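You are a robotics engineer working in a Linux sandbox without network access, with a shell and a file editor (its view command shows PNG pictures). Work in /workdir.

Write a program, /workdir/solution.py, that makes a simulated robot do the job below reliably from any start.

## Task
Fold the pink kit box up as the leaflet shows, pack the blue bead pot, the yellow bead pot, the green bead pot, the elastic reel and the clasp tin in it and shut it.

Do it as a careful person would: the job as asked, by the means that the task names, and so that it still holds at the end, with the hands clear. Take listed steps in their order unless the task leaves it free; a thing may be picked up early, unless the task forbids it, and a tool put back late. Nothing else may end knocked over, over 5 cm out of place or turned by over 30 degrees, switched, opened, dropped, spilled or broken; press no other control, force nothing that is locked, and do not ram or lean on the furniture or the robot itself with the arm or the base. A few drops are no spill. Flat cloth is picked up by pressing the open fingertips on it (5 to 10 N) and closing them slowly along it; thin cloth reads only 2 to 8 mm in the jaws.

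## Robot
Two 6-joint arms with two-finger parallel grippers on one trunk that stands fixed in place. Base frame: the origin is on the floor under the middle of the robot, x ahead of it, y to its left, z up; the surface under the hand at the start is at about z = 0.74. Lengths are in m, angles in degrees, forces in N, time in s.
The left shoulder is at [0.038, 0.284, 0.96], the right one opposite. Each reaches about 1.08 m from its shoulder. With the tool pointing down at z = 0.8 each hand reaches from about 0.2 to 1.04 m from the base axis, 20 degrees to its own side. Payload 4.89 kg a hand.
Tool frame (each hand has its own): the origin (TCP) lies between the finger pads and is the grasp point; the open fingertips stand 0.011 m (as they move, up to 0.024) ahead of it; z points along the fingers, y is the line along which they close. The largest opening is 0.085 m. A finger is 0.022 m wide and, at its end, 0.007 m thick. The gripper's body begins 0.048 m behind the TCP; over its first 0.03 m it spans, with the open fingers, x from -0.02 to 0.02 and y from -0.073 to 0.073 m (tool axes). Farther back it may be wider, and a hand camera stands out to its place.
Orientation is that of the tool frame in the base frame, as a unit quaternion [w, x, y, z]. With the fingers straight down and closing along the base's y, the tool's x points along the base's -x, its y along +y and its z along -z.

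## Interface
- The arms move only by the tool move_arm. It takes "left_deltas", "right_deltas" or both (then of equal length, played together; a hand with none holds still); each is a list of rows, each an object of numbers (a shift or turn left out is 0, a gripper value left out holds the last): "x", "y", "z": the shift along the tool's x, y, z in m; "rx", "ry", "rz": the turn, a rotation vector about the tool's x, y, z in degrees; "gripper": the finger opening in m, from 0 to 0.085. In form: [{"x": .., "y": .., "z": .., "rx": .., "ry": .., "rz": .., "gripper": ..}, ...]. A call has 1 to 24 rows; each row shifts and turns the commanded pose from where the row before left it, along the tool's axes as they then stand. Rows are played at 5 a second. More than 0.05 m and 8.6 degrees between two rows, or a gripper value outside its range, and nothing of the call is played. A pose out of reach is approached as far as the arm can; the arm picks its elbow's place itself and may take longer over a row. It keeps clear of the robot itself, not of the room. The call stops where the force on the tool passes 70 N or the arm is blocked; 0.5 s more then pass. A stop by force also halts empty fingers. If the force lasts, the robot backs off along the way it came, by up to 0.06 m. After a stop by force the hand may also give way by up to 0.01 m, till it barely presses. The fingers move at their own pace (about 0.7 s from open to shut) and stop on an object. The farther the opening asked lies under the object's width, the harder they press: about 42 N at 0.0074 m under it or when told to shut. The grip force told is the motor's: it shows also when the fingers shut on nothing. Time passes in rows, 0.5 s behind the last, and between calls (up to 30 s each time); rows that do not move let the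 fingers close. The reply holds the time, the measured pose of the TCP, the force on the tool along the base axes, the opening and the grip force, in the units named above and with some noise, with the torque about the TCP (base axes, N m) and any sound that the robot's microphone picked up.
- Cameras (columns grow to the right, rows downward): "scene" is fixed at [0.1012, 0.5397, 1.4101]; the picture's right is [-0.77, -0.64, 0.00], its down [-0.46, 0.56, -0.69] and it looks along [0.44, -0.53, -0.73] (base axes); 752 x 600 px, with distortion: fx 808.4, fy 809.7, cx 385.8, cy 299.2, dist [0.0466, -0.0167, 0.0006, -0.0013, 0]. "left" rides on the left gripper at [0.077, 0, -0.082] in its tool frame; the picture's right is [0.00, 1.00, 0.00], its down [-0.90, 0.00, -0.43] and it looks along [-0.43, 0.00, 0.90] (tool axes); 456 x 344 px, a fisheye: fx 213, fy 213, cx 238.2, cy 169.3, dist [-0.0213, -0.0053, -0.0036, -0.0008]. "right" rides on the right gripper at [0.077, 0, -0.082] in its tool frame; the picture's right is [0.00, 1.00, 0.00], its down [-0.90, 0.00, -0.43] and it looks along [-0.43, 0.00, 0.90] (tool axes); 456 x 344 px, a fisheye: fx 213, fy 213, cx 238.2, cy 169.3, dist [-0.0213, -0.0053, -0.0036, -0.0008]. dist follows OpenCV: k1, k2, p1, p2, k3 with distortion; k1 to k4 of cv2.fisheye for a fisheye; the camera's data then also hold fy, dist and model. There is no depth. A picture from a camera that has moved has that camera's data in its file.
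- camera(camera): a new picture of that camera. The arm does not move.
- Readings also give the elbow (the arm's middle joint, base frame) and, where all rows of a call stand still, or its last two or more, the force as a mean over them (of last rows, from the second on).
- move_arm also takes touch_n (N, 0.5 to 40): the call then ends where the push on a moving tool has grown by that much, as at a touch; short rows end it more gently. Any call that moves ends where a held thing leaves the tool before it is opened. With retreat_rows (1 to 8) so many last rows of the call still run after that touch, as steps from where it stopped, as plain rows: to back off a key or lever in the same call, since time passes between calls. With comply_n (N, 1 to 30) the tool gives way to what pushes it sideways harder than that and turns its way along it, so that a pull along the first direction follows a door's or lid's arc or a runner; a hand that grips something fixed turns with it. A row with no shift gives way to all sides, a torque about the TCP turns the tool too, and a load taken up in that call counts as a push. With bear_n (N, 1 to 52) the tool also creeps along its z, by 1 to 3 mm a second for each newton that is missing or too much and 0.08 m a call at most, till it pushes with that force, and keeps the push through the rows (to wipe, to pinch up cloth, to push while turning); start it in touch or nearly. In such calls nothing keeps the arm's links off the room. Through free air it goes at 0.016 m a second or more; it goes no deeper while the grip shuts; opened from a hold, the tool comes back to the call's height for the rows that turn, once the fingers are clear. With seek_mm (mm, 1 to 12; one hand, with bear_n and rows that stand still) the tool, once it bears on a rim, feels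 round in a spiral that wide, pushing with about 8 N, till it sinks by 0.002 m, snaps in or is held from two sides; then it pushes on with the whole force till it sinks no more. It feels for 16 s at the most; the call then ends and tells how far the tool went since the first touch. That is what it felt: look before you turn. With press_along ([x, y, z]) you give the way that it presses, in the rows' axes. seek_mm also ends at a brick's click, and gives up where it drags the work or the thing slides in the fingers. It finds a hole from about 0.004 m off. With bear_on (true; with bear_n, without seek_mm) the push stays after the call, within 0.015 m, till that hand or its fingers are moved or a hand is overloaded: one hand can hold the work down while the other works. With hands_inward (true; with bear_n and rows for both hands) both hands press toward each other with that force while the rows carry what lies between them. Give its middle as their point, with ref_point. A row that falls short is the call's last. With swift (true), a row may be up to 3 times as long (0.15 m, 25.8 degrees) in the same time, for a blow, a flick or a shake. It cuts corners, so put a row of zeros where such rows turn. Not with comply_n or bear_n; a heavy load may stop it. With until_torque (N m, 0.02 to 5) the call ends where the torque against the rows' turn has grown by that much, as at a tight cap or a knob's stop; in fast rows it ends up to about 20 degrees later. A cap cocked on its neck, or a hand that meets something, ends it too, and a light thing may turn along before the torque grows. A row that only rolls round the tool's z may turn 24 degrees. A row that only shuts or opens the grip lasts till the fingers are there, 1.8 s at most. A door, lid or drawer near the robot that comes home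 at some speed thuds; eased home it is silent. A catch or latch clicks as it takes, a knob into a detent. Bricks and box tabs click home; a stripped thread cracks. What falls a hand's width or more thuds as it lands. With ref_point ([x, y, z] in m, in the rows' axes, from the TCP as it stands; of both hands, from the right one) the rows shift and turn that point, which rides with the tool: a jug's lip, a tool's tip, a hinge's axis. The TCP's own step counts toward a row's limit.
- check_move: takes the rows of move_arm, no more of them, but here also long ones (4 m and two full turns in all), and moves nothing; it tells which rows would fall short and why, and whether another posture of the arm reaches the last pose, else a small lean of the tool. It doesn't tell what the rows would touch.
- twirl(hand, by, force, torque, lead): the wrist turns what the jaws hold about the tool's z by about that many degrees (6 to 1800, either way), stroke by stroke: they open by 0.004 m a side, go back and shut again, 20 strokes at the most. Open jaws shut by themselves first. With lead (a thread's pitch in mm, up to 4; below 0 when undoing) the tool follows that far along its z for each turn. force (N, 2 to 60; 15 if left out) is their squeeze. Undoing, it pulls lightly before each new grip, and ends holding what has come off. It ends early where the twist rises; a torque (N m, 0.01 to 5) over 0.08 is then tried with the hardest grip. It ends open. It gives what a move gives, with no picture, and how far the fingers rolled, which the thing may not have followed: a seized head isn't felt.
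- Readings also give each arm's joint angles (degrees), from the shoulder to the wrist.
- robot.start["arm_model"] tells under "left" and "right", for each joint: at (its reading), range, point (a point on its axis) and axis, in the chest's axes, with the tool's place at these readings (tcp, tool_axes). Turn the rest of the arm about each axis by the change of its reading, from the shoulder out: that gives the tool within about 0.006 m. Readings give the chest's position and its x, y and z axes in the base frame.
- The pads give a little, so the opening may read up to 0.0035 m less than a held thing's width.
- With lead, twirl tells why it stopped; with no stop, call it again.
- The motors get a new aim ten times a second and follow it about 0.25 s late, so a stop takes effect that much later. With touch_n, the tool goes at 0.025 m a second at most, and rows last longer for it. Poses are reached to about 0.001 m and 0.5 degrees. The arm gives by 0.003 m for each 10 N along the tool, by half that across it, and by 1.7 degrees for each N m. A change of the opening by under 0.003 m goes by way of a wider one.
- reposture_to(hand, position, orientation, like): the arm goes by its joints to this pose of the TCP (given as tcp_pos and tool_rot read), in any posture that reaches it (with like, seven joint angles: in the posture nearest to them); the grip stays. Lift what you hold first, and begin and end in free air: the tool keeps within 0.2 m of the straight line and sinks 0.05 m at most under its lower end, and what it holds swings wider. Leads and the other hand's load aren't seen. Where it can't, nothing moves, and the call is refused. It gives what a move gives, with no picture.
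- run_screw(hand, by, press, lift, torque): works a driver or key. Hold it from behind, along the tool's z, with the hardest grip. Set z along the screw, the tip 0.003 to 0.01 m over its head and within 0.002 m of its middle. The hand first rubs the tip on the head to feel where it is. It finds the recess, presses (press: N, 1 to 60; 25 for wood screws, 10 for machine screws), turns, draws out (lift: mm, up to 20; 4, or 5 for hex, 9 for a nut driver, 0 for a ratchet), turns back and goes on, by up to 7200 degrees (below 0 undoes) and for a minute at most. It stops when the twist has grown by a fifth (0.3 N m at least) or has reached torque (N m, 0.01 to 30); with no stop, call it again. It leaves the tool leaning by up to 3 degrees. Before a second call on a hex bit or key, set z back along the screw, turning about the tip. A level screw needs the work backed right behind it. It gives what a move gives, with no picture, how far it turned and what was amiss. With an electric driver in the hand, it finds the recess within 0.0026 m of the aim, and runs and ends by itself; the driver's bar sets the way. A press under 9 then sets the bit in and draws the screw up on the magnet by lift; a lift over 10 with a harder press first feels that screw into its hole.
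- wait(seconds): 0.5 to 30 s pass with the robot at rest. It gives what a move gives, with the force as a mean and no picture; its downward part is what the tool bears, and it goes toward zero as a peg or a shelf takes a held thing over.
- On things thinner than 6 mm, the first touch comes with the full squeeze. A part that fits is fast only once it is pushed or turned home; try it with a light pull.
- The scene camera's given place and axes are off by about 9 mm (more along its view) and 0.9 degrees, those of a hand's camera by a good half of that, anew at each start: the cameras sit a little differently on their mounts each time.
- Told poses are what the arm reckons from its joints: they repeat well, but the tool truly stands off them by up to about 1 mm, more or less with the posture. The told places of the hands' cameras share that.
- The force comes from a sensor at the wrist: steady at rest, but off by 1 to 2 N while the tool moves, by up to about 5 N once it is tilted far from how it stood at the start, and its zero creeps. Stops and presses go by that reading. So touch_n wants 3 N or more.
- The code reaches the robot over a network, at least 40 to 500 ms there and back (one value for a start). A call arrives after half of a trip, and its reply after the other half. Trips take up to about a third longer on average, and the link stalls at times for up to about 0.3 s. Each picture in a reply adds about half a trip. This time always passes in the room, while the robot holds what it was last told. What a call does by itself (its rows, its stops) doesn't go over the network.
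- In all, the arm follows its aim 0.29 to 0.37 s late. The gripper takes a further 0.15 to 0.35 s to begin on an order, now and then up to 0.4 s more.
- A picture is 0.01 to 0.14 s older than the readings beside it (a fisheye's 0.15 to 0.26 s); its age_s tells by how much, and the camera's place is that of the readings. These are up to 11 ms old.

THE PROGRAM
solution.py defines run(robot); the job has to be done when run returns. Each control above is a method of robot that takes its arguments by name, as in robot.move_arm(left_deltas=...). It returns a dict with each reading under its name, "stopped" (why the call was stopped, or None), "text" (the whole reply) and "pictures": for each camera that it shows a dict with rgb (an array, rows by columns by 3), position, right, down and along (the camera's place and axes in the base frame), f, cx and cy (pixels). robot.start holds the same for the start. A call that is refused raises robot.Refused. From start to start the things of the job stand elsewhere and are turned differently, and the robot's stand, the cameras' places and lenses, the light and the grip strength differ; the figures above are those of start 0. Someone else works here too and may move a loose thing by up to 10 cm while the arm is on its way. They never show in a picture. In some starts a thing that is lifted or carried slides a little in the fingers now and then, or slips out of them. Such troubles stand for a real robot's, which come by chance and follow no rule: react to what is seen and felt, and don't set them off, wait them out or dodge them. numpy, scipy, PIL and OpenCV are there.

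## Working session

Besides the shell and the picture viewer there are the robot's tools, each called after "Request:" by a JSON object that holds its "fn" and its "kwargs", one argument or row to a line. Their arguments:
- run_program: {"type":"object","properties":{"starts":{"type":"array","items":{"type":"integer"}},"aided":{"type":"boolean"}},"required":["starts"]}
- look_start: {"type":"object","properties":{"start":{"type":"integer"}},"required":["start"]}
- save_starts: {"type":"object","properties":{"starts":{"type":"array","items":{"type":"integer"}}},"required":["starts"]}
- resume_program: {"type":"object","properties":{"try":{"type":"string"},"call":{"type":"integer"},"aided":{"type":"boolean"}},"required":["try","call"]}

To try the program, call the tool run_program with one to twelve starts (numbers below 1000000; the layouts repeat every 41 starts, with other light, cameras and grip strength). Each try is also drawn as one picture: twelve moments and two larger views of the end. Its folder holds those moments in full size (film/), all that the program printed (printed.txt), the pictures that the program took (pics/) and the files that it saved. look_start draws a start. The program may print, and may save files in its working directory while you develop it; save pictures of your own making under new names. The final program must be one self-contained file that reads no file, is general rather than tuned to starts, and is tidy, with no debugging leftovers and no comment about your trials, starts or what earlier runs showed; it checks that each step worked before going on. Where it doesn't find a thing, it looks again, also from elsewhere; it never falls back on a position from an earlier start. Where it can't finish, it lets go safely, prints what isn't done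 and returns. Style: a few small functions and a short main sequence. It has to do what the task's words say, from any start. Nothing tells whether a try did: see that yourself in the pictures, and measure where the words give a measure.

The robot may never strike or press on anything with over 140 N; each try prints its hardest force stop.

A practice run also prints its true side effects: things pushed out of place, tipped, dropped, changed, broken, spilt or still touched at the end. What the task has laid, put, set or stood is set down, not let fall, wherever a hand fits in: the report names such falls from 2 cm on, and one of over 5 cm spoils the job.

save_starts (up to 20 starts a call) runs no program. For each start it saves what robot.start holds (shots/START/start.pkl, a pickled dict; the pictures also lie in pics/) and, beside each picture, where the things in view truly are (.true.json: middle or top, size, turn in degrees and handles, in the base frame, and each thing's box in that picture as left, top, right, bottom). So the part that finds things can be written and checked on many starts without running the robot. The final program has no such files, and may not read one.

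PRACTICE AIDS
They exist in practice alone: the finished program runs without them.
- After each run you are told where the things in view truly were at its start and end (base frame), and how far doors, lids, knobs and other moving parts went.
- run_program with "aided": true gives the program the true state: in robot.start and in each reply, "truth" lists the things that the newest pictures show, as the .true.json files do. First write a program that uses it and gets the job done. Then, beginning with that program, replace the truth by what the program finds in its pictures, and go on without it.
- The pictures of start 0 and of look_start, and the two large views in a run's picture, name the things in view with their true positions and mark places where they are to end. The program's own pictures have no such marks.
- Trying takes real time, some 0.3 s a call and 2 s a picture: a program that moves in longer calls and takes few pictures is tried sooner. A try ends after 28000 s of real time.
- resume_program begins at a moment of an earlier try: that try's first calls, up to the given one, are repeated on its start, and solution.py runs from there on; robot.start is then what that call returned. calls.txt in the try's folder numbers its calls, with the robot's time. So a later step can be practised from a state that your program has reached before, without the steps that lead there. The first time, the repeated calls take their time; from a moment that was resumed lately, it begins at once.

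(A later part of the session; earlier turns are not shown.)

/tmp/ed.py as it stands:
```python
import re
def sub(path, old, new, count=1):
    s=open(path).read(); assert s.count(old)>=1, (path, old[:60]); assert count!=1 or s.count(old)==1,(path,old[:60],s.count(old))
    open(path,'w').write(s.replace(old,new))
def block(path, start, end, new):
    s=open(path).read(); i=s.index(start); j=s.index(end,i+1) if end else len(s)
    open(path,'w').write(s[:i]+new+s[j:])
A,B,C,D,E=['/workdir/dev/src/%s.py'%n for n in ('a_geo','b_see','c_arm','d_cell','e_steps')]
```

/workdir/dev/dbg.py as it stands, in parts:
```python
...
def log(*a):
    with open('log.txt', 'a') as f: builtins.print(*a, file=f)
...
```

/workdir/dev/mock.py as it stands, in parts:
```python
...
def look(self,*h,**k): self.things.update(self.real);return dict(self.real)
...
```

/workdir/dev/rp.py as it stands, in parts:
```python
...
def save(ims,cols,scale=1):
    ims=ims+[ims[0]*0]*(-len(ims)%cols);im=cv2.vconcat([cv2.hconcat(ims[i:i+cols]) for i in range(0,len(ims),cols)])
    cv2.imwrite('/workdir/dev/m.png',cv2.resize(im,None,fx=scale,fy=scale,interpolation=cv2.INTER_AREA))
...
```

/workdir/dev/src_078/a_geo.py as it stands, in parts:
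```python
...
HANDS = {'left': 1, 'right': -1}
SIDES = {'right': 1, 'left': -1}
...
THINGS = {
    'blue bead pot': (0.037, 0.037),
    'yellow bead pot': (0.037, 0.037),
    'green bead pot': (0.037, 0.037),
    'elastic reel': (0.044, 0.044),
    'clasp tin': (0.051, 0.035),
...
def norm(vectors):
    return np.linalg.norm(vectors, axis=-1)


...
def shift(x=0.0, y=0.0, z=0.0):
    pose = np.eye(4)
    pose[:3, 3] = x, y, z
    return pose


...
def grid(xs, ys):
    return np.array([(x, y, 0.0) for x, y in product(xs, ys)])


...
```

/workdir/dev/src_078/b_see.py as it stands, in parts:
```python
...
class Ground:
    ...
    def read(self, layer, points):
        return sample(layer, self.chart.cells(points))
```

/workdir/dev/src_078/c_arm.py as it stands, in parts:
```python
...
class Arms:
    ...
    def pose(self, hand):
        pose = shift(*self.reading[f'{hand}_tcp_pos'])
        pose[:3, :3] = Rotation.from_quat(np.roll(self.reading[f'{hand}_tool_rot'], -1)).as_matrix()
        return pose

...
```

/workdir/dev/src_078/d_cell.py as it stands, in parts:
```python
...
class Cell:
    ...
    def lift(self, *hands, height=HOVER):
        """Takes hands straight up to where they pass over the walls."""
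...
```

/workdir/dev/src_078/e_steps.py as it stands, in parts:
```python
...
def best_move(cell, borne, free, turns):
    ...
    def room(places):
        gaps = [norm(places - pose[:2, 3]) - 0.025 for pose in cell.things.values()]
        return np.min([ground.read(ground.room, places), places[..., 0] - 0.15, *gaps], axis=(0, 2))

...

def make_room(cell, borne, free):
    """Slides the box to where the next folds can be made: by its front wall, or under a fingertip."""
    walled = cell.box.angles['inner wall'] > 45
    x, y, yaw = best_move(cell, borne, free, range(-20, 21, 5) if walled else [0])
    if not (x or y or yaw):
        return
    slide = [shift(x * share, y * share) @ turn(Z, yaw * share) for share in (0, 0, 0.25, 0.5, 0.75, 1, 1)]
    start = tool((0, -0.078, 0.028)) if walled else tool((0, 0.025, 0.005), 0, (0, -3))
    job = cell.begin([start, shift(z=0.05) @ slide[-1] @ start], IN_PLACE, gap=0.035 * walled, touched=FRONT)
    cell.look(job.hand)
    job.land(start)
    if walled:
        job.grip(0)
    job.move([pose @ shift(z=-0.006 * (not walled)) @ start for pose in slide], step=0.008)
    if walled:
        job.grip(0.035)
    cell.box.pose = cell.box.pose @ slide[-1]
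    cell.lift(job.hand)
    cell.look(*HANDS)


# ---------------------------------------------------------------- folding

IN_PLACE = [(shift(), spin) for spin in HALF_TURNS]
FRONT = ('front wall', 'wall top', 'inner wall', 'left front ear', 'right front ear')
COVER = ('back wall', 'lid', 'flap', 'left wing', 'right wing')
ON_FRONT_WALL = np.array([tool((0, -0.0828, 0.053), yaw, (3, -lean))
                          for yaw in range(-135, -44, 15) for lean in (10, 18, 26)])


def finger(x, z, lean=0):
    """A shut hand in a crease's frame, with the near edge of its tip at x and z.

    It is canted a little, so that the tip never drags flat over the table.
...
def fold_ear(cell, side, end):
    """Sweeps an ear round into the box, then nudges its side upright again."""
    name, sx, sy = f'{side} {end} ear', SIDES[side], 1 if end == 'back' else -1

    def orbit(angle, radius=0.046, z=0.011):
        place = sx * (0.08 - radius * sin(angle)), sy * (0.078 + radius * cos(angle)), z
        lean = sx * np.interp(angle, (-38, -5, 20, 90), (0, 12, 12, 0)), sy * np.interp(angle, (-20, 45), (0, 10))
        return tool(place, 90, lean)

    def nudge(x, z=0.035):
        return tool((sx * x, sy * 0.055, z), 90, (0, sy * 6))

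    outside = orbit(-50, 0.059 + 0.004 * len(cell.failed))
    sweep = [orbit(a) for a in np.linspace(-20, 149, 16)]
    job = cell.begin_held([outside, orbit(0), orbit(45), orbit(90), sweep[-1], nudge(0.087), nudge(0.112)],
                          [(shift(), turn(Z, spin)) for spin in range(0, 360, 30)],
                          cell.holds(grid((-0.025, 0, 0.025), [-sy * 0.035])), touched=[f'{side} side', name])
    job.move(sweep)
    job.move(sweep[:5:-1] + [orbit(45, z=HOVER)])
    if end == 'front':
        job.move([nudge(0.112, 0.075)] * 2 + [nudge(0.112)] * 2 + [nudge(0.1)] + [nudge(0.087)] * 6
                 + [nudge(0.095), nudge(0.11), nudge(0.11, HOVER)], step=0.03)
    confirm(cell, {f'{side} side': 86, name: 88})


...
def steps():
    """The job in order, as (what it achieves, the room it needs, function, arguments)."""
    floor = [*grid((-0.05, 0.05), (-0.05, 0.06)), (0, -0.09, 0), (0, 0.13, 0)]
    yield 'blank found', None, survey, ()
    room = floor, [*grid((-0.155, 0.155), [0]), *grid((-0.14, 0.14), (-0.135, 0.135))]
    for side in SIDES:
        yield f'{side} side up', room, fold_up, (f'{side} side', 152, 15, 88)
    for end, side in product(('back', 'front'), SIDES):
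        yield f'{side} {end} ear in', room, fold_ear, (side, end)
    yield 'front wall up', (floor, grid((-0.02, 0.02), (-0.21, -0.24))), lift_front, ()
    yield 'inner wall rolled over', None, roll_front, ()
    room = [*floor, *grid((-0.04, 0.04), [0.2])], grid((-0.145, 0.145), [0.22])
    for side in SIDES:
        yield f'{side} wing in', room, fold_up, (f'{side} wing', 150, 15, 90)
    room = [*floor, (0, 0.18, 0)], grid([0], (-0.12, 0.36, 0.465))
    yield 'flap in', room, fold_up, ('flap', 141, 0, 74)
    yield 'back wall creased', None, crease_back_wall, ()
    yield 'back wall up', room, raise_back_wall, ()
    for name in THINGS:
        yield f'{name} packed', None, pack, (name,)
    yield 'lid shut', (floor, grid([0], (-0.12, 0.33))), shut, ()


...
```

View /tmp/m.png

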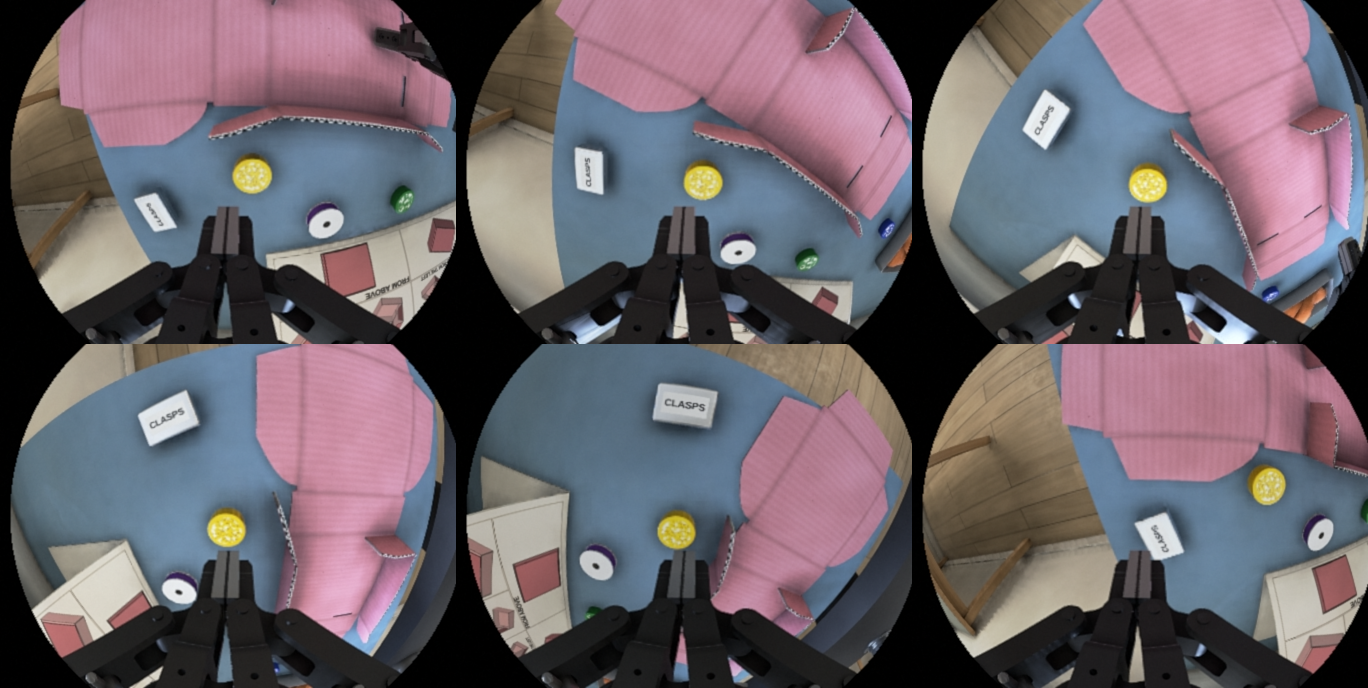

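```bash
cd /workdir && cat > /tmp/x1.py <<'EOF'
def best_move(cell, borne, free, turns, _b=best_move):
    m = _b(cell, borne, free, turns); F = np.linalg.inv(cell.box.pose)
    log('  move', m * (100, 100, 1), 'box', cell.box.pose[:2, 3] * 100, *['%s%s' % (n[:3], (F @ p)[:2, 3] * 100) for n, p in cell.things.items()])
    return m
EOF
python3 dev/mk.py "until=right front ear in" X=/tmp/x1.py; grep -n "class Ground" -A62 dev/src/b_see.py
```

```text
259:class Ground:
260-    """Where the table ends and what else stands on it."""
261-
262-    def __init__(self, box, pictures):
263-        self.chart = chart = Chart(box.pose[:3, 3], 0.6, 0.005)
264-        views = [picture.pixels(chart.points()) for picture in pictures]
265-        table = sum(sample(p.table, view) for p, view in zip(pictures, views)) > 0.9
266-        table = cv2.morphologyEx(np.uint8(table), cv2.MORPH_OPEN, disc(3)) > 0
267-        card = cv2.dilate(chart.footprint(box), disc(3)) > 0
268-        parts, _ = ndimage.label(table | card)
269-        free = parts == np.bincount(parts[card]).argmax()
270-        top = hull(free & table)
271-        depth = ndimage.distance_transform_edt
272-        self.inland = (depth(top) - depth(1 - top)) * chart.pitch
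273-        taken = cv2.morphologyEx(np.uint8((top > 0) & ~free), cv2.MORPH_OPEN, disc(13))
274-        self.room = (depth(1 - taken) - depth(taken)) * chart.pitch
275-        # The basket with the orange cloth is low; anything else may lean up high.
276-        cloth = sum(sample(p.lit & (p.tint[..., 0] - p.tint[..., 1] > 0.9), view)
277-                    for p, view in zip(pictures, views)) > 0.9
278-        parts, count = ndimage.label(taken)
279-        low = np.nan_to_num(ndimage.mean(cloth, parts, range(count + 1))) > 0.3
280-        heights = np.minimum(0.03 + 1.7 * -self.room, np.where(low[parts], 0.07, 0.28))
281-        self.clutter = (chart.points() + Z * heights[..., None])[::2, ::2][taken[::2, ::2] > 0]
282-
283-    def read(self, layer, points):
284-        return sample(layer, self.chart.cells(points))
285-
286-
```

Request:
{"fn": "run_program", "kwargs": {
  "starts": [218],
  "aided": true
}}

```text
start 218: the program ran to its end; ended at 263 s after 120 calls; force stops 0; side effects: kit box is still touched; picture: runs/079_start218/film.png
truly, at the start (base frame, m): pink kit box middle [0.337, 0.038, 0.741], turned 171.0 degrees; bead pot middle [0.458, 0.224, 0.748], turned 77.0 degrees; pink kit box inside top [0.336, 0.036, 0.743], turned 171.0 degrees; bead pot middle [0.48, -0.135, 0.748], turned -24.0 degrees; bead pot middle [0.554, 0.067, 0.748], turned 147.0 degrees; elastic reel middle [0.557, -0.056, 0.748], turned -85.0 degrees; clasp tin middle [0.512, -0.25, 0.748], turned -170.0 degrees; leaflet middle [0.703, 0.077, 0.873], turned -91.0 degrees; pink kit box left front ear middle [0.454, 0.128, 0.741], turned to -0.0 degrees (shut 90.0, open 0.0); orange t-shirt middle [0.437, 0.424, 0.77], its own corners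 (two of the hem, then the upper outer ends) [[0.455, 0.416, 0.745], [0.421, 0.475, 0.745], [0.399, 0.511, 0.749], [0.503, 0.351, 0.745]], the middle of its top edge [0.437, 0.539, 0.745], 24% lying open; pink kit box inner wall middle [0.362, 0.199, 0.741], turned to 0.0 degrees (shut 90.0, open 0.0); pink kit box left side middle [0.437, 0.022, 0.741], turned to -0.0 degrees (shut 90.0, open 0.0); pink kit box wall top middle [0.358, 0.171, 0.741], turned to -0.0 degrees (shut 90.0, open 0.0); pink kit box left lid wing middle [0.394, -0.186, 0.741], turned to 0.0 degrees (shut 90.0, open 0.0); pink kit box front wall middle [0.354, 0.143, 0.741], turned to -0.0 degrees (shut 90.0, open 0.0); grey basket middle [0.43, 0.44, 0.76], turned -90.0 degrees
truly, at the end (base frame, m): pink kit box middle [0.366, -0.011, 0.741], turned 170.0 degrees; bead pot middle [0.458, 0.224, 0.748], turned 77.0 degrees; pink kit box inside top [0.365, -0.013, 0.743], turned 170.0 degrees; bead pot middle [0.441, -0.123, 0.748], turned -35.0 degrees; bead pot middle [0.554, 0.067, 0.748], turned 147.0 degrees; elastic reel middle [0.557, -0.056, 0.748], turned -85.0 degrees; clasp tin middle [0.512, -0.25, 0.748], turned -170.0 degrees; pink kit box right side middle [0.289, 0.003, 0.767], turned to 85.6 degrees (shut 90.0, open 0.0); pink kit box front wall middle [0.385, 0.094, 0.741], turned to 0.0 degrees (shut 90.0, open 0.0); pink kit box right front ear middle [0.297, 0.108, 0.766], turned to -21.1 degrees (shut 90.0, open 0.0); pink kit box left back ear middle [0.401, -0.098, 0.769], turned to 88.0 degrees (shut 90.0, open 0.0); pink kit box wall top middle [0.39, 0.122, 0.742], turned to -0.0 degrees (shut 90.0, open 0.0); pink kit box left side middle [0.443, -0.025, 0.767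], turned to 85.6 degrees (shut 90.0, open 0.0); pink kit box right back ear middle [0.302, -0.08, 0.769], turned to 88.1 degrees (shut 90.0, open 0.0); pink kit box inner wall middle [0.395, 0.15, 0.742], turned to -0.0 degrees (shut 90.0, open 0.0); pink kit box back wall middle [0.347, -0.116, 0.741], turned to 0.1 degrees (shut 90.0, open 0.0)
truly, parts that move: pink kit box left front ear turns from 90 (shut) to 0 (open) degrees: -0 at the start, -42 to -0 on the way, -21 at the end; pink kit box inner wall turns from 90 (shut) to 0 (open) degrees: 0 at the start, 0 to 0 on the way, -0 at the end; pink kit box left side turns from 90 (shut) to 0 (open) degrees: -0 at the start, -0 to 150 on the way, 85.6 at the end; pink kit box wall top turns from 90 (shut) to 0 (open) degrees: -0 at the start, -0 to -0 on the way, -0 at the end; pink kit box left lid wing turns from 90 (shut) to 0 (open) degrees: 0 at the start, 0 to 0 on the way, 0 at the end; pink kit box front wall turns from 90 (shut) to 0 (open) degrees: -0 at the start, -0 to 0.1 on the way, 0 at the end; pink kit box lid turns from 90 (shut) to 0 (open) degrees: 0 at the start, 0 to 0 on the way, -0 at the end; pink kit box lid flap turns from 90 (shut) to 0 (open) degrees: 0 at the start, 0 to 0 on the way, 0 at the end
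left back ear in: stopped in row 5 (right hand): the force on the tool changed by as much as was asked; the commanded pose now lies on the row's line, as far along as the tool got
left back ear in: stopped in row 5 (right hand): the force on the tool changed by as much as was asked; the commanded pose now lies on the row's line, as far along as the tool got
left back ear in: stopped in row 5 (right hand): the force on the tool changed by as much as was asked; the commanded pose now lies on the row's line, as far along as the tool got
left back ear in: stopped in row 5 (right hand): the force on the tool changed by as much as was asked; the commanded pose now lies on the row's line, as far along as the tool got
left back ear in: stopped in row 5 (right hand): the force on the tool changed by as much as was asked; the commanded pose now lies on the row's line, as far along as the tool got
```

```bash
cd /workdir && grep -v "^PRINT\|^  \[" runs/079_start218/log.txt | cut -c1-170 | head -40
```

```text
== blank found  call 0 t 0 real 0
  14 survey err[ 0.9 -1.2 -0.1] yel:2 blu:2 cla:3 ela:2 gre:1
  mounts [-1.8  3.4 -3.5 -0.5  0.2  0.6] [ 7.8 -2.8  9.4  0.3 -0.5 -0.5]
== right side up  call 14 t 21 real 30
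  move [-2.  5.  0.] box [33.6  3.9] yel[-17.   14.7] blu[ -9.2 -20.3] cla[-21.7  25.6] ela[-23.1   5.8] gre[-21.1  -6.2]
  14 choose left spin 0 at [0. 0.] | other tip [-4.5 28.1 18.7] lean [-0.  0.] yaw 8 | cost 0.5 (0.0s)
  16 look err[ 0.9 -1.2 -0.1]
  22 look err[ 0.8 -1.8 -0.5] moved[-18.3  37.   -0.4]
  22 choose left spin 0 at [ 7.6 -2. ] | other tip [-3.1  2.6  0.6] lean [-14.  26.] yaw 30 | cost 4.4 (0.6s)
  25 look err[ 0.9 -2.4 -0.4]
  37 look err[ 0.7 -2.9  0.1] moved[-2.4  0.1 -0.5] rs=87/89 rfe=-19/-21 rbe=-22/-21
== left side up  call 37 t 85 real 93
  move [0. 0. 0.] box [35.1 -0. ] yel[-15.2  10.8] blu[ -6.9 -23.3] cla[-19.9  21.6] ela[-21.1   1.9] gre[-18.9 -10.1]
  37 choose left spin 180 at [-7.6 -2. ] | other tip [4.3 2.6 0.9] lean [-19.  34.] yaw 6 | cost 3.0 (0.7s)
  40 look err[ 0.2 -3.1  0.1]
  52 look err[ 0.1 -1.5  0.3] ls=88/89 lfe=8/-21 lbe=-15/-21
== right back ear in  call 52 t 136 real 141
  move [-2.  1.  0.] box [35.1 -0. ] yel[-15.1  11. ] blu[ -6.8 -24.3] cla[-19.8  21.7] ela[-21.    1.9] gre[-18.9 -10.4]
  52 choose right spin 0 at [0. 0.] | other tip [ -5.2 -22.1  20. ] lean [-0. -1.] yaw -2 | cost 0.9 (0.0s)
  54 look err[ 0.1 -1.5  0.3]
  60 look err[-0.1 -0.6 -0.1] moved[-14.3   6.7  -0.4]
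  60 choose right spin 90 at [0. 0.] | other tip [ 1.1 -3.   0.6] lean [-10. -17.] yaw -2 | cost 2.0 (0.9s)
  63 look err[ 0.1 -1.1 -0.2]
  70 look err[ 1.  -1.8 -0.2] rs=84/86 rbe=86/88
== left back ear in  call 70 t 171 real 177
  move [0. 0. 0.] box [36.4 -0.9] yel[-13.5   9.7] blu[ -5.2 -25. ] cla[-18.5  20.9] ela[-19.7   1.2] gre[-17.4 -10.8]
  70 choose right spin 90 at [0. 0.] | other tip [ 1.1 -3.  -0.7] lean [-10. -17.] yaw -2 | cost 40.7 (1.0s)
  73 look err[ 0.6 -2.5 -0.1]
  78 look err[-0.  -1.7 -0.3] lbe=-21/-21
  move [0. 0. 0.] box [36.5 -0.9] yel[-13.5  10.2] blu[ -5.1 -24.9] cla[-18.4  20.9] ela[-19.5   1.1] gre[-17.1 -11. ]
  78 choose right spin 60 at [0. 0.] | other tip [ 2.8 -3.   0.5] lean [-10. -17.] yaw -30 | cost 42.8 (0.7s)
  81 look err[ 0.1 -1.7 -0.3]
  86 look err[ 0.4 -1.8 -0.3]
  move [0. 0. 0.] box [36.5 -0.9] yel[-13.5  10. ] blu[ -5.2 -25. ] cla[-18.5  20.8] ela[-19.6   1.1] gre[-17.4 -10.9]
  86 choose right spin 30 at [0. 0.] | other tip [ 2.8 -3.   0.5] lean [-10. -17.] yaw -30 | cost 43.5 (0.8s)
  89 look err[ 0.4 -1.6 -0.5]
  94 look err[ 0.3 -1.6 -0.3]
  move [0. 0. 0.] box [36.5 -0.9] yel[-13.4  10. ] blu[ -5.2 -24.9] cla[-18.5  20.8] ela[-19.6   1.1] gre[-17.5 -11.1]
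  94 choose right spin -30 at [0. 0.] | other tip [ 0.3 -3.   0.5] lean [-10. -17.] yaw -30 | cost 47.6 (0.6s)
  97 look err[ 0.5 -1.2 -0.5]
```

```bash
cd /workdir && cat > /tmp/e2.py <<'EOF'
exec(open('/tmp/ed.py').read())
block(E,'def make_room(cell, borne, free):','    slide = [shift(','''def slide_box(cell, walled, x, y, yaw):
    """Slides the box by its front wall, or under a fingertip while it has none."""
''')
sub(E,'''    cell.lift(job.hand)
    cell.look(*HANDS)


# ---------------------------------------------------------------- folding
''','''    cell.lift(job.hand)
    cell.look(*HANDS)


def make_room(cell, borne, free):
    """Gets the box to where the next fold can be made."""
    walled = cell.box.angles['inner wall'] > 45
    for _ in range(2):
        move = best_move(cell, borne, free, range(-20, 21, 5) if walled else [0])
        if not move.any():
            return
        slide_box(cell, walled, *move)


# ---------------------------------------------------------------- folding
''')
block(E,"    room = floor, [*grid((-0.155","    yield 'front wall up'",'''    for side, sx in SIDES.items():
        yield f'{side} side up', (floor, grid((0.145 * sx, 0.16 * sx), [0])), fold_up, (f'{side} side', 152, 15, 88)
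    for (end, sy), (side, sx) in product(ENDS.items(), SIDES.items()):
        yield f'{side} {end} ear in', (floor, grid((0.12 * sx, 0.14 * sx), [0.12 * sy])), fold_ear, (side, end)
''')
block(E,"    room = [*floor, *grid((-0.04","    room = [*floor, (0, 0.18",'''    for side, sx in SIDES.items():
        room = [*floor, (0.04 * sx, 0.2, 0)], grid((0.13 * sx, 0.148 * sx), [0.22])
        yield f'{side} wing in', room, fold_up, (f'{side} wing', 150, 15, 90)
''')
sub(E,"SIDES[side], 1 if end == 'back' else -1","SIDES[side], ENDS[end]")
EOF
python3 /tmp/e2.py; grep -n "SIDES" dev/src/a_geo.py; sed -n 108,140p dev/src/a_geo.py; cat dev/mockall.sh; cat dev/mock.py | head -90
```

```text
23:SIDES = {'right': 1, 'left': -1}
127:    for name, sx in SIDES.items():
def cut_blank():
    def whole(*half):
        return list(half) + [(-x, y) for x, y in half[::-1]]

    panels = {
        'floor': Panel(None, (0, 0), 0, whole((.0765, -.0815), (.0765, .0818))),
        'front wall': Panel('floor', (0, -.0815), -90, whole((.078, -.1315), (.078, -.0815))),
        'wall top': Panel('front wall', (0, -.1315), -90, whole((.074, -.1384), (.074, -.1315))),
        'inner wall': Panel('wall top', (0, -.1384), -90, whole(
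            (.023, -.1865), (.028, -.1895), (.057, -.1895), (.061, -.1865), (.071, -.1865),
            (.074, -.1384))),
        'back wall': Panel('floor', (0, .0818), 90, whole((.076, .0818), (.076, .1319))),
        'lid': Panel('back wall', (0, .1319), 90, whole((.072, .1319), (.072, .2846))),
        'flap': Panel('lid', (0, .2846), 90, whole((.0665, .2846), (.055, .326))),
    }
    side = np.array([(.0765, -.078), (.1267, -.078), (.1267, .078), (.0765, .078)])
    ear = np.array([(.0803, .078), (.1245, .078), (.1245, .117), (.114, .1365), (.0803, .1365)])
    wing = np.array([(.072, .139), (.08, .14), (.087, .144), (.097, .154), (.1055, .167),
                     (.1135, .183), (.1135, .261), (.072, .279)])
    for name, sx in SIDES.items():
        panels[f'{name} side'] = Panel('floor', (sx * .0765, 0), 90 - 90 * sx, side * (sx, 1))
        panels[f'{name} wing'] = Panel('lid', (sx * .072, .222), 90 - 90 * sx, wing * (sx, 1))
        for end, sy in (('front', -1), ('back', 1)):
            panels[f'{name} {end} ear'] = Panel(f'{name} side', (sx * .1, sy * .078), 90 * sy,
                                                ear * (sx, sy))
    return panels


PANELS = cut_blank()


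class Box:
    """Where the box is and how far each of its creases is bent."""
export OMP_NUM_THREADS=1; cd /workdir; (python3 dev/mock.py $(seq 0 19) > /tmp/a.txt 2>&1 & python3 dev/mock.py $(seq 20 39) > /tmp/b.txt 2>&1; wait); cat /tmp/a.txt /tmp/b.txt | sed 's/ cpu [0-9]*//; s/ bead pot packed//g; s/right /R/g; s/left /L/g; s/ t [0-9]*//; s/inner wall rolled over/roll/; s/back wall /bw/g; s/ ear in/ear/g' | cut -c1-260
import sys,glob,time;sys.path.insert(0,'/workdir/dev')
from lay import layout
src=''.join(open(f).read() for f in sorted(glob.glob('/workdir/dev/src/*.py')))
exec(src.replace("        if total > ","        COST.append(total)\n        if not V and total > "))
np.set_printoptions(precision=2,suppress=True,linewidth=200)
COST=[];V='-v' in sys.argv
def ground_of(box,T):
    sh=[t for t in T if t['name']=='orange t-shirt'];lf=[t for t in T if t['name']=='leaflet']
    g=Ground.__new__(Ground);g.chart=ch=Chart(box.pose[:3,3],.6,.005);P=ch.points()
    top=np.ones(P.shape[:2],np.uint8);top[0]=0;bas=np.zeros_like(top);lea=bas.copy()
    if sh:
        d=np.subtract(sh[0]['neck'],sh[0]['own_corners'][3]);a=np.degrees(np.arctan2(d[1],d[0])-np.arctan2(.188,-.066))
        F=shift(*sh[0]['neck'][:2])@turn(Z,a)@shift(-.007,-.099);L=carry(np.linalg.inv(F),P)
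        top=np.uint8((L[...,0]>-.238)&(L[...,1]>-.744)&(L[...,0]<.5));bas=np.uint8((abs(L[...,0])<.115)&(abs(L[...,1])<.145))
    if lf:
        L=carry(np.linalg.inv(shift(*lf[0]['centre'])@turn(Z,lf[0]['yaw'])),P);lea=np.uint8((abs(L[...,0])<.21)&(L[...,1]>-.097)&(L[...,1]<.15))
    depth=ndimage.distance_transform_edt;taken=bas|lea;taken[0,0]=1
    g.inland=(depth(top)-depth(1-top))*.005;g.room=(depth(1-taken)-depth(taken))*.005
    h=np.minimum(.03-1.7*g.room,np.where(bas,.07,.28));g.clutter=(P+Z*h[...,None])[::2,::2][taken[::2,::2]>0]
    return g,'T'*bool(sh)+'L'*bool(lf)
class Robot:
    Refused=KeyError
    def __init__(s,d): s.start=d;s.t=0
    def move_arm(s,**k):
        for h in HANDS:
            for r in k.get(h+'_deltas',[]): assert norm([r['x'],r['y'],r['z']])<=.05 and norm([r['rx'],r['ry'],r['rz']])<=8.6
        s.t+=.8+.2*len(k.get('left_deltas') or k['right_deltas']);return dict(s.start,stopped=None,text='')
    def wait(s,seconds): s.t+=seconds;return s.start
W={}
def mv(self,paths,*a,_m=Arms.move,**k):
    n=len(next(iter(paths.values())))
    B={h:arm_balls(h,np.array(paths.get(h,[self.aim[h]]*n)),dict(k.get('gaps',())).get(h,self.gap[h])) for h in HANDS}
    (l,r,_),(q,_,_)=B.values()
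    W['hh']=min(W.get('hh',9),(norm(l[:,:,None]-q[:,None])-r-r[:,None]).min())
    for h in paths:
        W['ob']=min(W.get('ob',9),(TREE.query(B[h][0],distance_upper_bound=.1)[0]-r).min());W['roll']=max(W.get('roll',0),abs(roll_of(h,np.array(paths[h]))).max());W['sp']=min(W.get('sp',9),B[h][2].min()+.006)
    return _m(self,paths,*a,**k)
Arms.move=mv
Arms.pose=lambda self,h,_p=Arms.pose:self.aim[h] if hasattr(self,'aim') else _p(self,h)
import inspect
def push(self,poses,**k): self.move(poses+poses[-1:]*3,**k);return 30 if inspect.currentframe().f_back.f_code.co_name=='hold' else 5
Job.push=push
Arms.load=lambda s,h:30
Arms.clicks=property(lambda s:2,lambda s,v:0)
def grip(self,gap,_g=Job.grip):
    _g(self,gap);f=inspect.currentframe().f_back;w=f.f_code.co_name
    if w=='pick': self.cell.real.pop(f.f_locals['name'])
    return {'roll_front':.0096,'crease_back_wall':.003}.get(w,gap+.011)
Job.grip=grip
def look(self,*h,**k): self.things.update(self.real);return dict(self.real)
Cell.look=look;Cell.note_things=look
class P0: pink=np.zeros((9,9));pixels=staticmethod(lambda p:p[:,:2])
Cell.picture=lambda s,h:P0
Arms.opening=lambda s,h:.06
def choose(self,*a,_c=Cell.choose):
    hand,way,stand=_c(self,*a);S=np.linalg.inv(self.box.pose)@stand
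    if V: print('    %s spin %.0f | other tip %s lean %s yaw %.0f | %.1f'%(hand,np.degrees(np.arctan2(way[1][1,0],way[1][0,0])),carry(S,Z*TIP)*100,np.degrees(np.arcsin(-S[:2,2])).round(),np.degrees(np.arctan2(S[1,0],S[0,0])),COST[-1]))
    if V and COST[-1]>30:
        P=np.array(Job(self,None,*way).path(a[0]));c,r,sp=arm_balls(hand,P,a[3]);c2,r2,sp2=arm_balls(other(hand),stand,0)
        O=self.obstacles(a[4]);d,i=O.query(c);d=d-r;k=np.unravel_index(d.argmin(),d.shape);d2,i2=self.obstacles((),a[5]).query(c2);d2=d2-r2
        hh=norm(c[:,:,None]-c2)-r[:,None]-r2;kk=np.unravel_index(hh.argmin(),hh.shape)
        print('    WHY',goal,hand,'spare',(sp*1e3).round(),'roll',roll_of(hand,P).round(),'ob %.0f key%d ball%d at'%(d.min()*1e3,*k),O.data[i[k]],'| other sp %.0f ob %.0f b%d | hh %.0f'%(sp2*1e3,d2.min()*1e3,d2.argmin(),hh.min()*1e3),*kk)
    return hand,way,stand
Cell.choose=choose
for s in [int(a) for a in sys.argv[1:] if a!='-v'] or range(40):
    d,T,c,yaw=layout(s);r=Robot(d);cell=Cell(r);cell.box=Box(shift(c.real,c.imag,TABLE)@turn(Z,yaw));cell.ground,has=ground_of(cell.box,T)
    TREE=cKDTree(np.vstack([cell.ground.clutter,TRUNK]))
    its=[t for n in('bead pot','elastic reel','clasp tin') for t in T if t['name']==n];its=its[:1]*(5-len(its))+its
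    cell.real={n:shift(*t['centre'][:2],TABLE)@turn(Z,t['yaw']+90) for n,t in zip(THINGS,its)};cell.things=dict(cell.real)
    for h,p in zip(HANDS,sorted(carry(cell.box.pose,[(0,-.1,.13),(0,.2,.13)]),key=lambda p:-p[1])): cell.arms.aim[h]=tool(p,180);cell.arms.gap[h]=0
    msg='';t0=time.time()
    for goal,room,f,a in list(steps())[1:]:
        W.clear();COST.clear();p0=cell.box.pose
        if V: print(goal)
        try:
            if room: make_room(cell,*room)
            f(cell,*a)
        except Trouble as e: msg+=' [%s FAIL %.0f]'%(goal,max(COST));continue
        if p0 is not cell.box.pose: D=np.linalg.inv(p0)@cell.box.pose;msg+=' '+''.join(w[0] for w in goal.split())+'(%.0f,%.0f,%.0f)'%(*D[:2,3]*100,np.degrees(np.arctan2(D[1,0],D[0,0])))
        bad=['c%.0f'%max(COST)]*int(max(COST,default=0)>40) if COST else []
        bad+=['%s%.0f'%(k,W[k]*1e3) for k in('hh','ob','sp') if W.get(k,9)<.006]+['%s%.0f'%(k,W[k]) for k,l in(('roll',163),) if W.get(k,0)>l]
        if bad: msg+=' [%s %s]'%(goal,' '.join(bad))
    print(s,has,'yaw %.0f x %.2f t %.0f cpu %.0f'%(yaw,c.real,r.t,time.time()-t0),msg,flush=True)
```

```bash
cd /workdir && cat > /tmp/e3.py <<'EOF'
exec(open('/tmp/ed.py').read())
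sub(A,"SIDES = {'right': 1, 'left': -1}\n","SIDES = {'right': 1, 'left': -1}\nENDS = {'back': 1, 'front': -1}\n")
sub(A,"for end, sy in (('front', -1), ('back', 1)):","for end, sy in ENDS.items():")
sub(E,"(floor, grid((0.145 * sx, 0.16 * sx), [0]))","(floor, [(0.154 * sx, 0, 0)])")
sub(E,"(floor, grid((0.12 * sx, 0.14 * sx), [0.12 * sy]))","(floor, [(0.13 * sx, 0.118 * sy, 0)])")
sub(E,"grid((0.13 * sx, 0.148 * sx), [0.22])","[(0.14 * sx, 0.22, 0)]")
sub(E,"gaps = [norm(places - pose[:2, 3]) - 0.025 for pose","gaps = [norm(places - pose[:2, 3]) - 0.027 - 0.003 * len(cell.failed) for pose")
EOF
python3 /tmp/e3.py; sed -n 115,175p dev/src/b_see.py; sed -n 15,36p dev/src/a_geo.py
```

```text
    steps = np.arange(-reach, reach + 0.1, 0.25)
    for name, (line, pixels) in faces.items():
        run = np.roll(pixels, -1, axis=0) - pixels
        line, pixels = (line + np.roll(line, -1, axis=0)) / 2, pixels + run / 2
        normals = unit(run[:, ::-1] * (-1, 1))

        def across(image, offsets):
            return sample(image, pixels[:, None] + normals[:, None] * offsets[:, None])

        usable = across(inside, np.arange(2.5, 11, 2)).max(axis=1) < 0.5
        beyond = picture.table
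        if name.endswith('ear') and box.angles[name] > 45 and box.angles['wall top'] < 45:
            usable, beyond = abs(line[:, 0]) > 0.115, picture.table | picture.pink
        drop = across(picture.red, steps - 1) - across(picture.red, steps + 1)
        drop *= (across(picture.pink, steps - 2.5) > 0.5) & (across(beyond, steps + 8) > 0.5)
        best = drop.argmax(axis=1)
        found = usable & (drop.max(axis=1) > 12) & (best > 0) & (best < len(steps) - 1)
        if found.any():
            yield name, line[found], (pixels + normals * steps[best, None])[found], normals[found]


def fit_box(box, pictures, loose=(), mounts=()):
    """Fits the box's pose, its `loose` creases and any mounts given to the pictures."""
    bent = [name for name, angle in box.angles.items() if angle or name in loose]
    doubt = np.array([0.004, 0.004, 1.5] + [8 if name in loose else 1 for name in bent]
                     + [.003, .003, .005, .4, .4, .4] * len(mounts))

    def guess(values, names=bent):
        x, y, yaw, *rest = values * doubt
        for mount, correction in zip(mounts, np.reshape(rest[len(bent):], (-1, 6))):
            mount[:] = correction
        changed = {name: box.angles[name] + change for name, change in zip(bent, rest) if name in names}
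        return Box(box.pose @ shift(x, y) @ turn(Z, yaw), {**box.angles, **changed})

    def misses(values):
        frames = guess(values).frames()
        return np.concatenate([[]] + [((picture.pixels(carry(frames[name], line)) - pixels) * normals).sum(axis=1)
                                      for picture, name, line, pixels, normals in matches])

    values = np.zeros(len(doubt))
    for reach in (16, 10, 5, 3):
        matches = [(picture, *match) for picture in pictures
                   for match in match_edges(guess(values), picture, reach)]
        for spread in (reach, reach / 4):
            weights = 1 / np.hypot(1, misses(values) / spread)
            values = least_squares(lambda v: np.r_[v, weights * misses(v)], values, method='lm', ftol=0.01).x
    return guess(values, loose)


def covered(box, pictures, rim=0):
    """How many pixels show card, and how many table, where the box should be."""
    insides = [cv2.erode(silhouette(faces_seen(box, p), p), disc(2 * rim + 1)) > 0 for p in pictures]
    return np.sum([(p.pink[inside].sum(), p.table[inside].sum()) for p, inside in zip(pictures, insides)], axis=0)


def track_box(box, pictures, loose=(), mounts=()):
    """Fits the box, trying other places and angles of its loose creases too; None if it is not there."""
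    def edges_met(rival):
        return sum(len(line) for picture in pictures for _, line, *_ in match_edges(rival, picture, 2))

    def best_of(rivals):
from scipy.spatial.transform import Rotation

X, Y, Z = np.eye(3)
TABLE = 0.74        # height of the table top
CARD = 0.0026       # thickness of the card
TIP = 0.0235        # how far the shut fingertips stand ahead of the TCP
HOVER = 0.1         # height at which the fingertips pass over the walls
HANDS = {'left': 1, 'right': -1}
SIDES = {'right': 1, 'left': -1}
ENDS = {'back': 1, 'front': -1}

# For each thing: its width between the jaws and its width across them.
THINGS = {
    'blue bead pot': (0.037, 0.037),
    'yellow bead pot': (0.037, 0.037),
    'green bead pot': (0.037, 0.037),
    'elastic reel': (0.044, 0.044),
    'clasp tin': (0.051, 0.035),
}
THING_HEIGHT = 0.017
```

```bash
cd /workdir && cat > /tmp/e4.py <<'EOF'
exec(open('/tmp/ed.py').read())
sub(E,"""        gaps = [norm(places - pose[:2, 3]) - 0.027 - 0.003 * len(cell.failed) for pose in cell.things.values()]
""","""        gaps = [norm(places - pose[:2, 3]) - np.hypot(*THINGS[name]) / 2 - 0.003 * len(cell.failed)
                for name, pose in cell.things.items()]
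""")
EOF
python3 /tmp/e4.py; nproc; timeout 570 bash dev/mockall.sh
```

```text
2
0 TL yaw 146 x 0.41  fwu(-2,6,0) rwi(-2,-8,0) lwi(1,0,-5) fi(2,-6,20)
1 TL yaw -180 x 0.34  rsu(-1,0,0) lsu(4,-1,0) rbei(-3,1,0) rwi(-4,-5,-5) fi(0,0,5)
2 TL yaw 166 x 0.34  rbei(-3,0,0) lbei(2,2,0) rfei(-3,5,0) lfei(3,-2,0) rwi(-3,-2,10) lwi(2,0,-5) fi(-1,0,10)
3  yaw 126 x 0.57  fi(1,-6,-5)
4 L yaw 111 x 0.62  lfei(3,1,0) fi(-1,-3,10)
5 TL yaw -178 x 0.33  rsu(-3,-7,0) lsu(3,0,0) rfei(-3,4,0) rwi(-1,-3,-5) fi(0,0,5)
6 L yaw 115 x 0.57  lsu(3,1,-0) fi(1,-6,10)
7 TL yaw 170 x 0.42  lsu(4,1,0) fwu(0,2,0) rwi(-3,-6,-5) fi(-1,0,10)
8 L yaw 139 x 0.59  fi(-1,-2,10)
9 TL yaw 167 x 0.39  fi(-2,-0,10)
10 L yaw 123 x 0.66  lsu(3,0,0) lfei(2,1,0)
11  yaw 149 x 0.48  lfei(2,1,0) rwi(-0,-2,-5) fi(-3,-1,20)
12 TL yaw 174 x 0.41  [Rfrontear c63 sp2] fwu(-2,8,-0)
13 TL yaw 171 x 0.34  rsu(-2,1,0) lbei(2,7,0) rwi(-7,-7,-10) fi(4,3,20)
14 TL yaw 152 x 0.45  lfei(3,3,-0) fwu(-1,2,-0) rwi(-3,-2,5) fi(-4,0,10)
15 TL yaw -170 x 0.41  rfei(2,4,-0) [Rfrontear c59 sp-1]
16  yaw 127 x 0.64 
17 TL yaw -175 x 0.40  [Rfrontear c145 sp-3] lwi(1,1,-5)
18 TL yaw -173 x 0.34  rsu(-1,9,0) lsu(5,-1,0) rbei(-3,-7,0) rfei(-1,8,0) rwi(-5,-14,-15) fi(1,-0,10)
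19 T yaw -158 x 0.40  fwu(-1,3,0)
20 TL yaw 157 x 0.37  rbei(-3,-2,-0) [Rbackear hh-10] fwu(0,8,-0) rwi(-2,-15,-15) [Rwing in sp5] fi(-4,4,20)
21 TL yaw 156 x 0.42  rsu(-1,9,-0) rwi(-2,-5,-0) lwi(2,0,-5) fi(0,-5,15)
22 TL yaw -178 x 0.37  rwi(-3,-4,0)
23 T yaw -165 x 0.46  lsu(4,1,-0) [Rbackear sp6] rwi(-1,1,5)
24  yaw 142 x 0.72  lsu(5,3,-0) lfei(6,2,-0) fi(-1,-1,5)
25 TL yaw -169 x 0.44  lsu(4,-1,0) rwi(-3,-2,5) lwi(1,0,-5)
26 L yaw 134 x 0.60  fi(-1,-3,10)
27 TL yaw 178 x 0.37  rwi(-2,-2,-0)
28 TL yaw 172 x 0.36  rwi(-4,-7,-5) fi(0,0,10)
29 TL yaw 178 x 0.40  rfei(0,7,-0) lwi(2,-0,-5) fi(-1,0,5)
30 T yaw 169 x 0.43  lsu(3,2,-0) fi(0,0,10)
31 T yaw 166 x 0.43  fwu(-1,5,0) fi(-2,-1,5)
32 TL yaw -179 x 0.42  lsu(2,2,-0) rwi(-2,-2,5)
33 T yaw 178 x 0.39  rfei(0,4,-0) lfei(3,0,-0) fwu(-0,3,-0) rwi(-1,-4,-0) fi(0,0,5)
34 T yaw -174 x 0.33  rsu(-3,1,0) rfei(0,7,0)
35 L yaw 133 x 0.62  fi(-0,-2,0)
36 TL yaw -167 x 0.36  rfei(2,11,0) fwu(-2,3,0)
37 T yaw -11 x 0.50  rsu(-10,-1,-0) lfei(2,2,-0) fi(-1,-1,15)
38 TL yaw 171 x 0.32  rsu(-3,0,0) rwi(-1,-20,0) lwi(3,0,-5) fi(-1,2,10)
39 L yaw 114 x 0.60  lfei(2,1,0) fi(-1,-4,5)
```

```bash
cd /workdir && export OMP_NUM_THREADS=1; (python3 dev/mock.py -v 17 12 | grep -B2 WHY | cut -c1-250 > /tmp/a.txt & python3 dev/mock.py -v 15 20 | grep -A2 -E "WHY|^right back ear" | cut -c1-250 > /tmp/b.txt; wait); cat /tmp/a.txt /tmp/b.txt
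```

```text
right front ear in
    left spin 180 | other tip [3.04 2.43 0.63] lean [-17.  10.] yaw 88 | 144.8
    WHY right front ear in left spare [16. -9. 15. 79. 91. 59. 34.] roll [63. 66. 73. 71. 63. 60. 58.] ob 58 key0 ball3 at [0.15 0.18 0.8 ] | other sp 152 ob 29 b3 | hh 29 4 16 16
--
right front ear in
    left spin 60 | other tip [3.04 2.43 0.63] lean [-17.  10.] yaw 88 | 62.7
    WHY right front ear in left spare [ 22.  -5.  37. 101.  99.  80.  59.] roll [-37. -33. -29. -34. -41. -42. -43.] ob 40 key2 ball8 at [0.37 0.3  0.78] | other sp 156 ob 29 b3 | hh 21 4 4 16
right back ear in
    right spin -90 | other tip [ 1.07 -2.96  0.63] lean [-10. -17.] yaw -2 | 1.4
left back ear in
--
    WHY right front ear in left spare [26. -5. 11. 74. 91. 81. 68.] roll [-35. -32. -24. -26. -33. -36. -39.] ob 42 key1 ball14 at [0.15 0.18 0.8 ] | other sp 118 ob 21 b3 | hh 37 4 16 16
left front ear in
    left spin 90 | other tip [3.06 2.47 0.69] lean [-10.  17.] yaw 88 | 2.8
--
right back ear in
    right spin 180 | other tip [  7.86 -18.78  16.64] lean [  7. -12.] yaw 4 | 0.8
    left spin 90 | other tip [-1.53 -3.12  0.95] lean [-19. -34.] yaw 174 | 37.1
    WHY right back ear in left spare [ 40.  62.  99. 134. 129.  96.  73.] roll [-37. -39. -38. -34. -32. -33. -34.] ob 39 key1 ball14 at [ 0.15 -0.18  0.8 ] | other sp 68 ob 22 b14 | hh 6 3 22 19
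left back ear in
    right spin -60 | other tip [ 0.65 -2.49  0.63] lean [ -0. -20.] yaw 28 | 1.5
```

```bash
cd /workdir && cat > /tmp/e5.py <<'EOF'
exec(open('/tmp/ed.py').read())
sub(E,"""        yield f'{side} {end} ear in', (floor, [(0.13 * sx, 0.118 * sy, 0)]), fold_ear, (side, end)
""","""        room = floor, [(0.128 * sx, 0.115 * sy, 0), (0.135 * sx, 0.14 * sy, 0)]
        yield f'{side} {end} ear in', room, fold_ear, (side, end)
""")
EOF
python3 /tmp/e5.py; timeout 575 bash dev/mockall.sh
```

```text
0 TL yaw 146 x 0.41  rfei(-2,6,0) rwi(-2,-8,0) lwi(1,0,-5) fi(2,-6,20)
1 TL yaw -180 x 0.34  rsu(-1,0,0) lsu(4,-1,0) rbei(-4,3,0) rwi(-3,-7,-5) fi(0,0,5)
2 TL yaw 166 x 0.34  rbei(-3,0,0) lbei(2,2,0) rfei(-3,10,0) lfei(-1,4,0) rwi(1,-10,10) lwi(1,0,-5) fi(-0,-2,10)
3  yaw 126 x 0.57  fi(1,-6,-5)
4 L yaw 111 x 0.62  lfei(4,2,0) fi(-1,-4,10)
5 TL yaw -178 x 0.33  rsu(-3,-7,0) lsu(3,0,0) rbei(-2,1,0) lbei(3,-1,0) rfei(-4,6,0) rwi(-1,-5,-5) fi(0,0,5)
6 L yaw 115 x 0.57  lsu(3,1,-0) fi(1,-6,10)
7 TL yaw 170 x 0.42  lsu(4,1,0) fwu(0,2,0) rwi(-3,-6,-5) fi(-1,0,10)
8 L yaw 139 x 0.59  fi(-1,-2,10)
9 TL yaw 167 x 0.39  fi(-2,-0,10)
10 L yaw 123 x 0.66  lsu(3,0,0) lfei(3,2,0)
11  yaw 149 x 0.48  lfei(4,0,0) fwu(0,3,0) rwi(-1,-4,-5) fi(-3,-2,20)
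12 TL yaw 174 x 0.41  rfei(-2,7,-0) lfei(2,1,-0) fi(0,0,5)
13 TL yaw 171 x 0.34  rsu(-2,1,0) lbei(2,7,0) rwi(-7,-7,-10) fi(4,3,20)
14 TL yaw 152 x 0.45  lfei(3,5,-0) rwi(-4,-3,5) fi(-3,-1,10)
15 TL yaw -170 x 0.41  rfei(6,8,-0) fwu(3,7,-0) rwi(-5,-8,-10)
16  yaw 127 x 0.64 
17 TL yaw -175 x 0.40  rfei(0,4,0)
18 TL yaw -173 x 0.34  rsu(-1,9,0) lsu(5,-1,0) rbei(-3,-10,0) rfei(-3,-2,0) fwu(6,8,0) rwi(-6,-12,-5)
19 T yaw -158 x 0.40  fwu(-1,3,0)
20 TL yaw 157 x 0.37  rbei(-4,-3,-0) fwu(2,9,-0) rwi(-3,-15,-15) [Rwing in sp5] fi(-4,4,20)
21 TL yaw 156 x 0.42  rsu(-1,9,-0) rfei(-2,1,-0) lfei(3,-2,-0) rwi(-3,-4,-0) lwi(2,0,-5) fi(0,-5,15)
22 TL yaw -178 x 0.37  rwi(-3,-4,0)
23 T yaw -165 x 0.46  lsu(4,1,-0) rbei(-3,0,-0)
24  yaw 142 x 0.72  lsu(5,3,-0) lfei(7,2,-0) fi(-1,-2,5)
25 TL yaw -169 x 0.44  lsu(4,-1,0) rbei(-2,-1,0) rwi(-1,-1,5) lwi(1,0,-5)
26 L yaw 134 x 0.60  lfei(2,1,0) fi(-2,-4,10)
27 TL yaw 178 x 0.37  rwi(-2,-2,-0)
28 TL yaw 172 x 0.36  rwi(-4,-7,-5) fi(0,0,10)
29 TL yaw 178 x 0.40  rfei(0,10,-0) lwi(2,0,-5) fi(-2,0,5)
30 T yaw 169 x 0.43  lsu(3,2,-0) fi(0,0,10)
31 T yaw 166 x 0.43  fwu(-1,5,0) fi(-2,-1,5)
32 TL yaw -179 x 0.42  lsu(2,2,-0) rwi(-2,-2,5)
33 T yaw 178 x 0.39  rfei(0,6,-0) lfei(3,-0,-0) rwi(-1,-3,-0) fi(0,0,5)
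34 T yaw -174 x 0.33  rsu(-3,1,0) lbei(3,-1,0) rfei(-3,10,0) rwi(-1,-2,0)
35 L yaw 133 x 0.62  lfei(2,1,0) fi(-0,-3,-5)
36 TL yaw -167 x 0.36  rfei(1,11,0) fwu(-1,3,0)
37 T yaw -11 x 0.50  rsu(-10,-1,-0) lfei(2,4,-0) fi(-2,-1,15)
38 TL yaw 171 x 0.32  rsu(-3,0,0) rbei(-2,3,0) lbei(4,-5,0) rfei(-1,4,0) rwi(0,-17,5) lwi(2,0,-5) fi(-1,0,10)
39 L yaw 114 x 0.60  lbei(2,-1,0) fi(-1,-2,5)
```

```bash
cd /workdir && sed -n '345,390p' runs/078_start218/calls.txt | tr '\n' ';'; ls runs/078_start218/pics | grep png | tail -16 | tr '\n' ' '; echo;  ls runs/078_start210/pics | grep png | tail -24 | tr '\n' ' '; cat > /tmp/mont.py <<'EOF'
import sys,glob
from PIL import Image,ImageDraw
R=sys.argv[1]; a,b=int(sys.argv[2]),int(sys.argv[3]) or None
n=sorted(glob.glob('/workdir/runs/%s/pics/*.png'%R))[a:b]
w,h=342,258
im=Image.new('RGB',(w*4,h*((len(n)+3)//4)))
for i,k in enumerate(n):
    p=Image.open(k).resize((w,h)); ImageDraw.Draw(p).text((2,2),k.split('/')[-1][:-4],fill='yellow'); im.paste(p,(w*(i%4),h*(i//4)))
im.save('/tmp/m.png')
EOF
python3 /tmp/mont.py 078_start218 -12 0
```

```text
345 782.7 s move_arm;346 784.1 s move_arm;347 785.8 s move_arm;348 786.0 s camera;349 788.6 s move_arm;350 788.8 s camera;351 790.8 s move_arm;352 792.7 s move_arm;353 794.3 s move_arm;354 795.9 s move_arm;355 801.8 s move_arm;356 802.0 s camera;357 804.5 s move_arm;358 807.3 s move_arm;359 808.8 s move_arm;360 810.4 s move_arm;361 810.7 s camera;362 817.9 s move_arm;363 819.9 s move_arm;364 820.3 s camera;365 820.6 s camera;366 823.4 s move_arm;367 823.6 s camera;368 824.0 s camera;369 833.1 s move_arm;370 834.4 s move_arm;371 834.6 s camera;372 834.9 s camera;373 837.5 s move_arm;374 839.3 s move_arm;375 841.1 s move_arm;376 843.3 s move_arm;377 848.2 s move_arm;378 853.1 s move_arm;379 855.0 s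 move_arm;380 857.5 s move_arm;381 860.4 s move_arm;382 862.8 s move_arm;383 864.4 s move_arm;384 867.5 s move_arm;385 878.2 s wait;386 880.8 s move_arm;387 882.2 s move_arm;388 882.5 s camera;389 882.8 s camera;390 888.4 s move_arm;375_left.png 380_left.png 383_left.png 389_left.png 394_left.png 396_right.png 402_right.png 408_right.png 411_left.png 412_right.png 414_left.png 415_right.png 418_left.png 419_right.png 436_left.png 437_right.png 
260_left.png 265_left.png 267_left.png 274_left.png 279_left.png 281_right.png 287_right.png 293_right.png 295_right.png 302_left.png 303_right.png 305_right.png 312_right.png 317_right.png 320_right.png 326_left.png 327_right.png 330_right.png 336_right.png 341_right.png 343_left.png 344_right.png 362_left.png 363_right.png 
```

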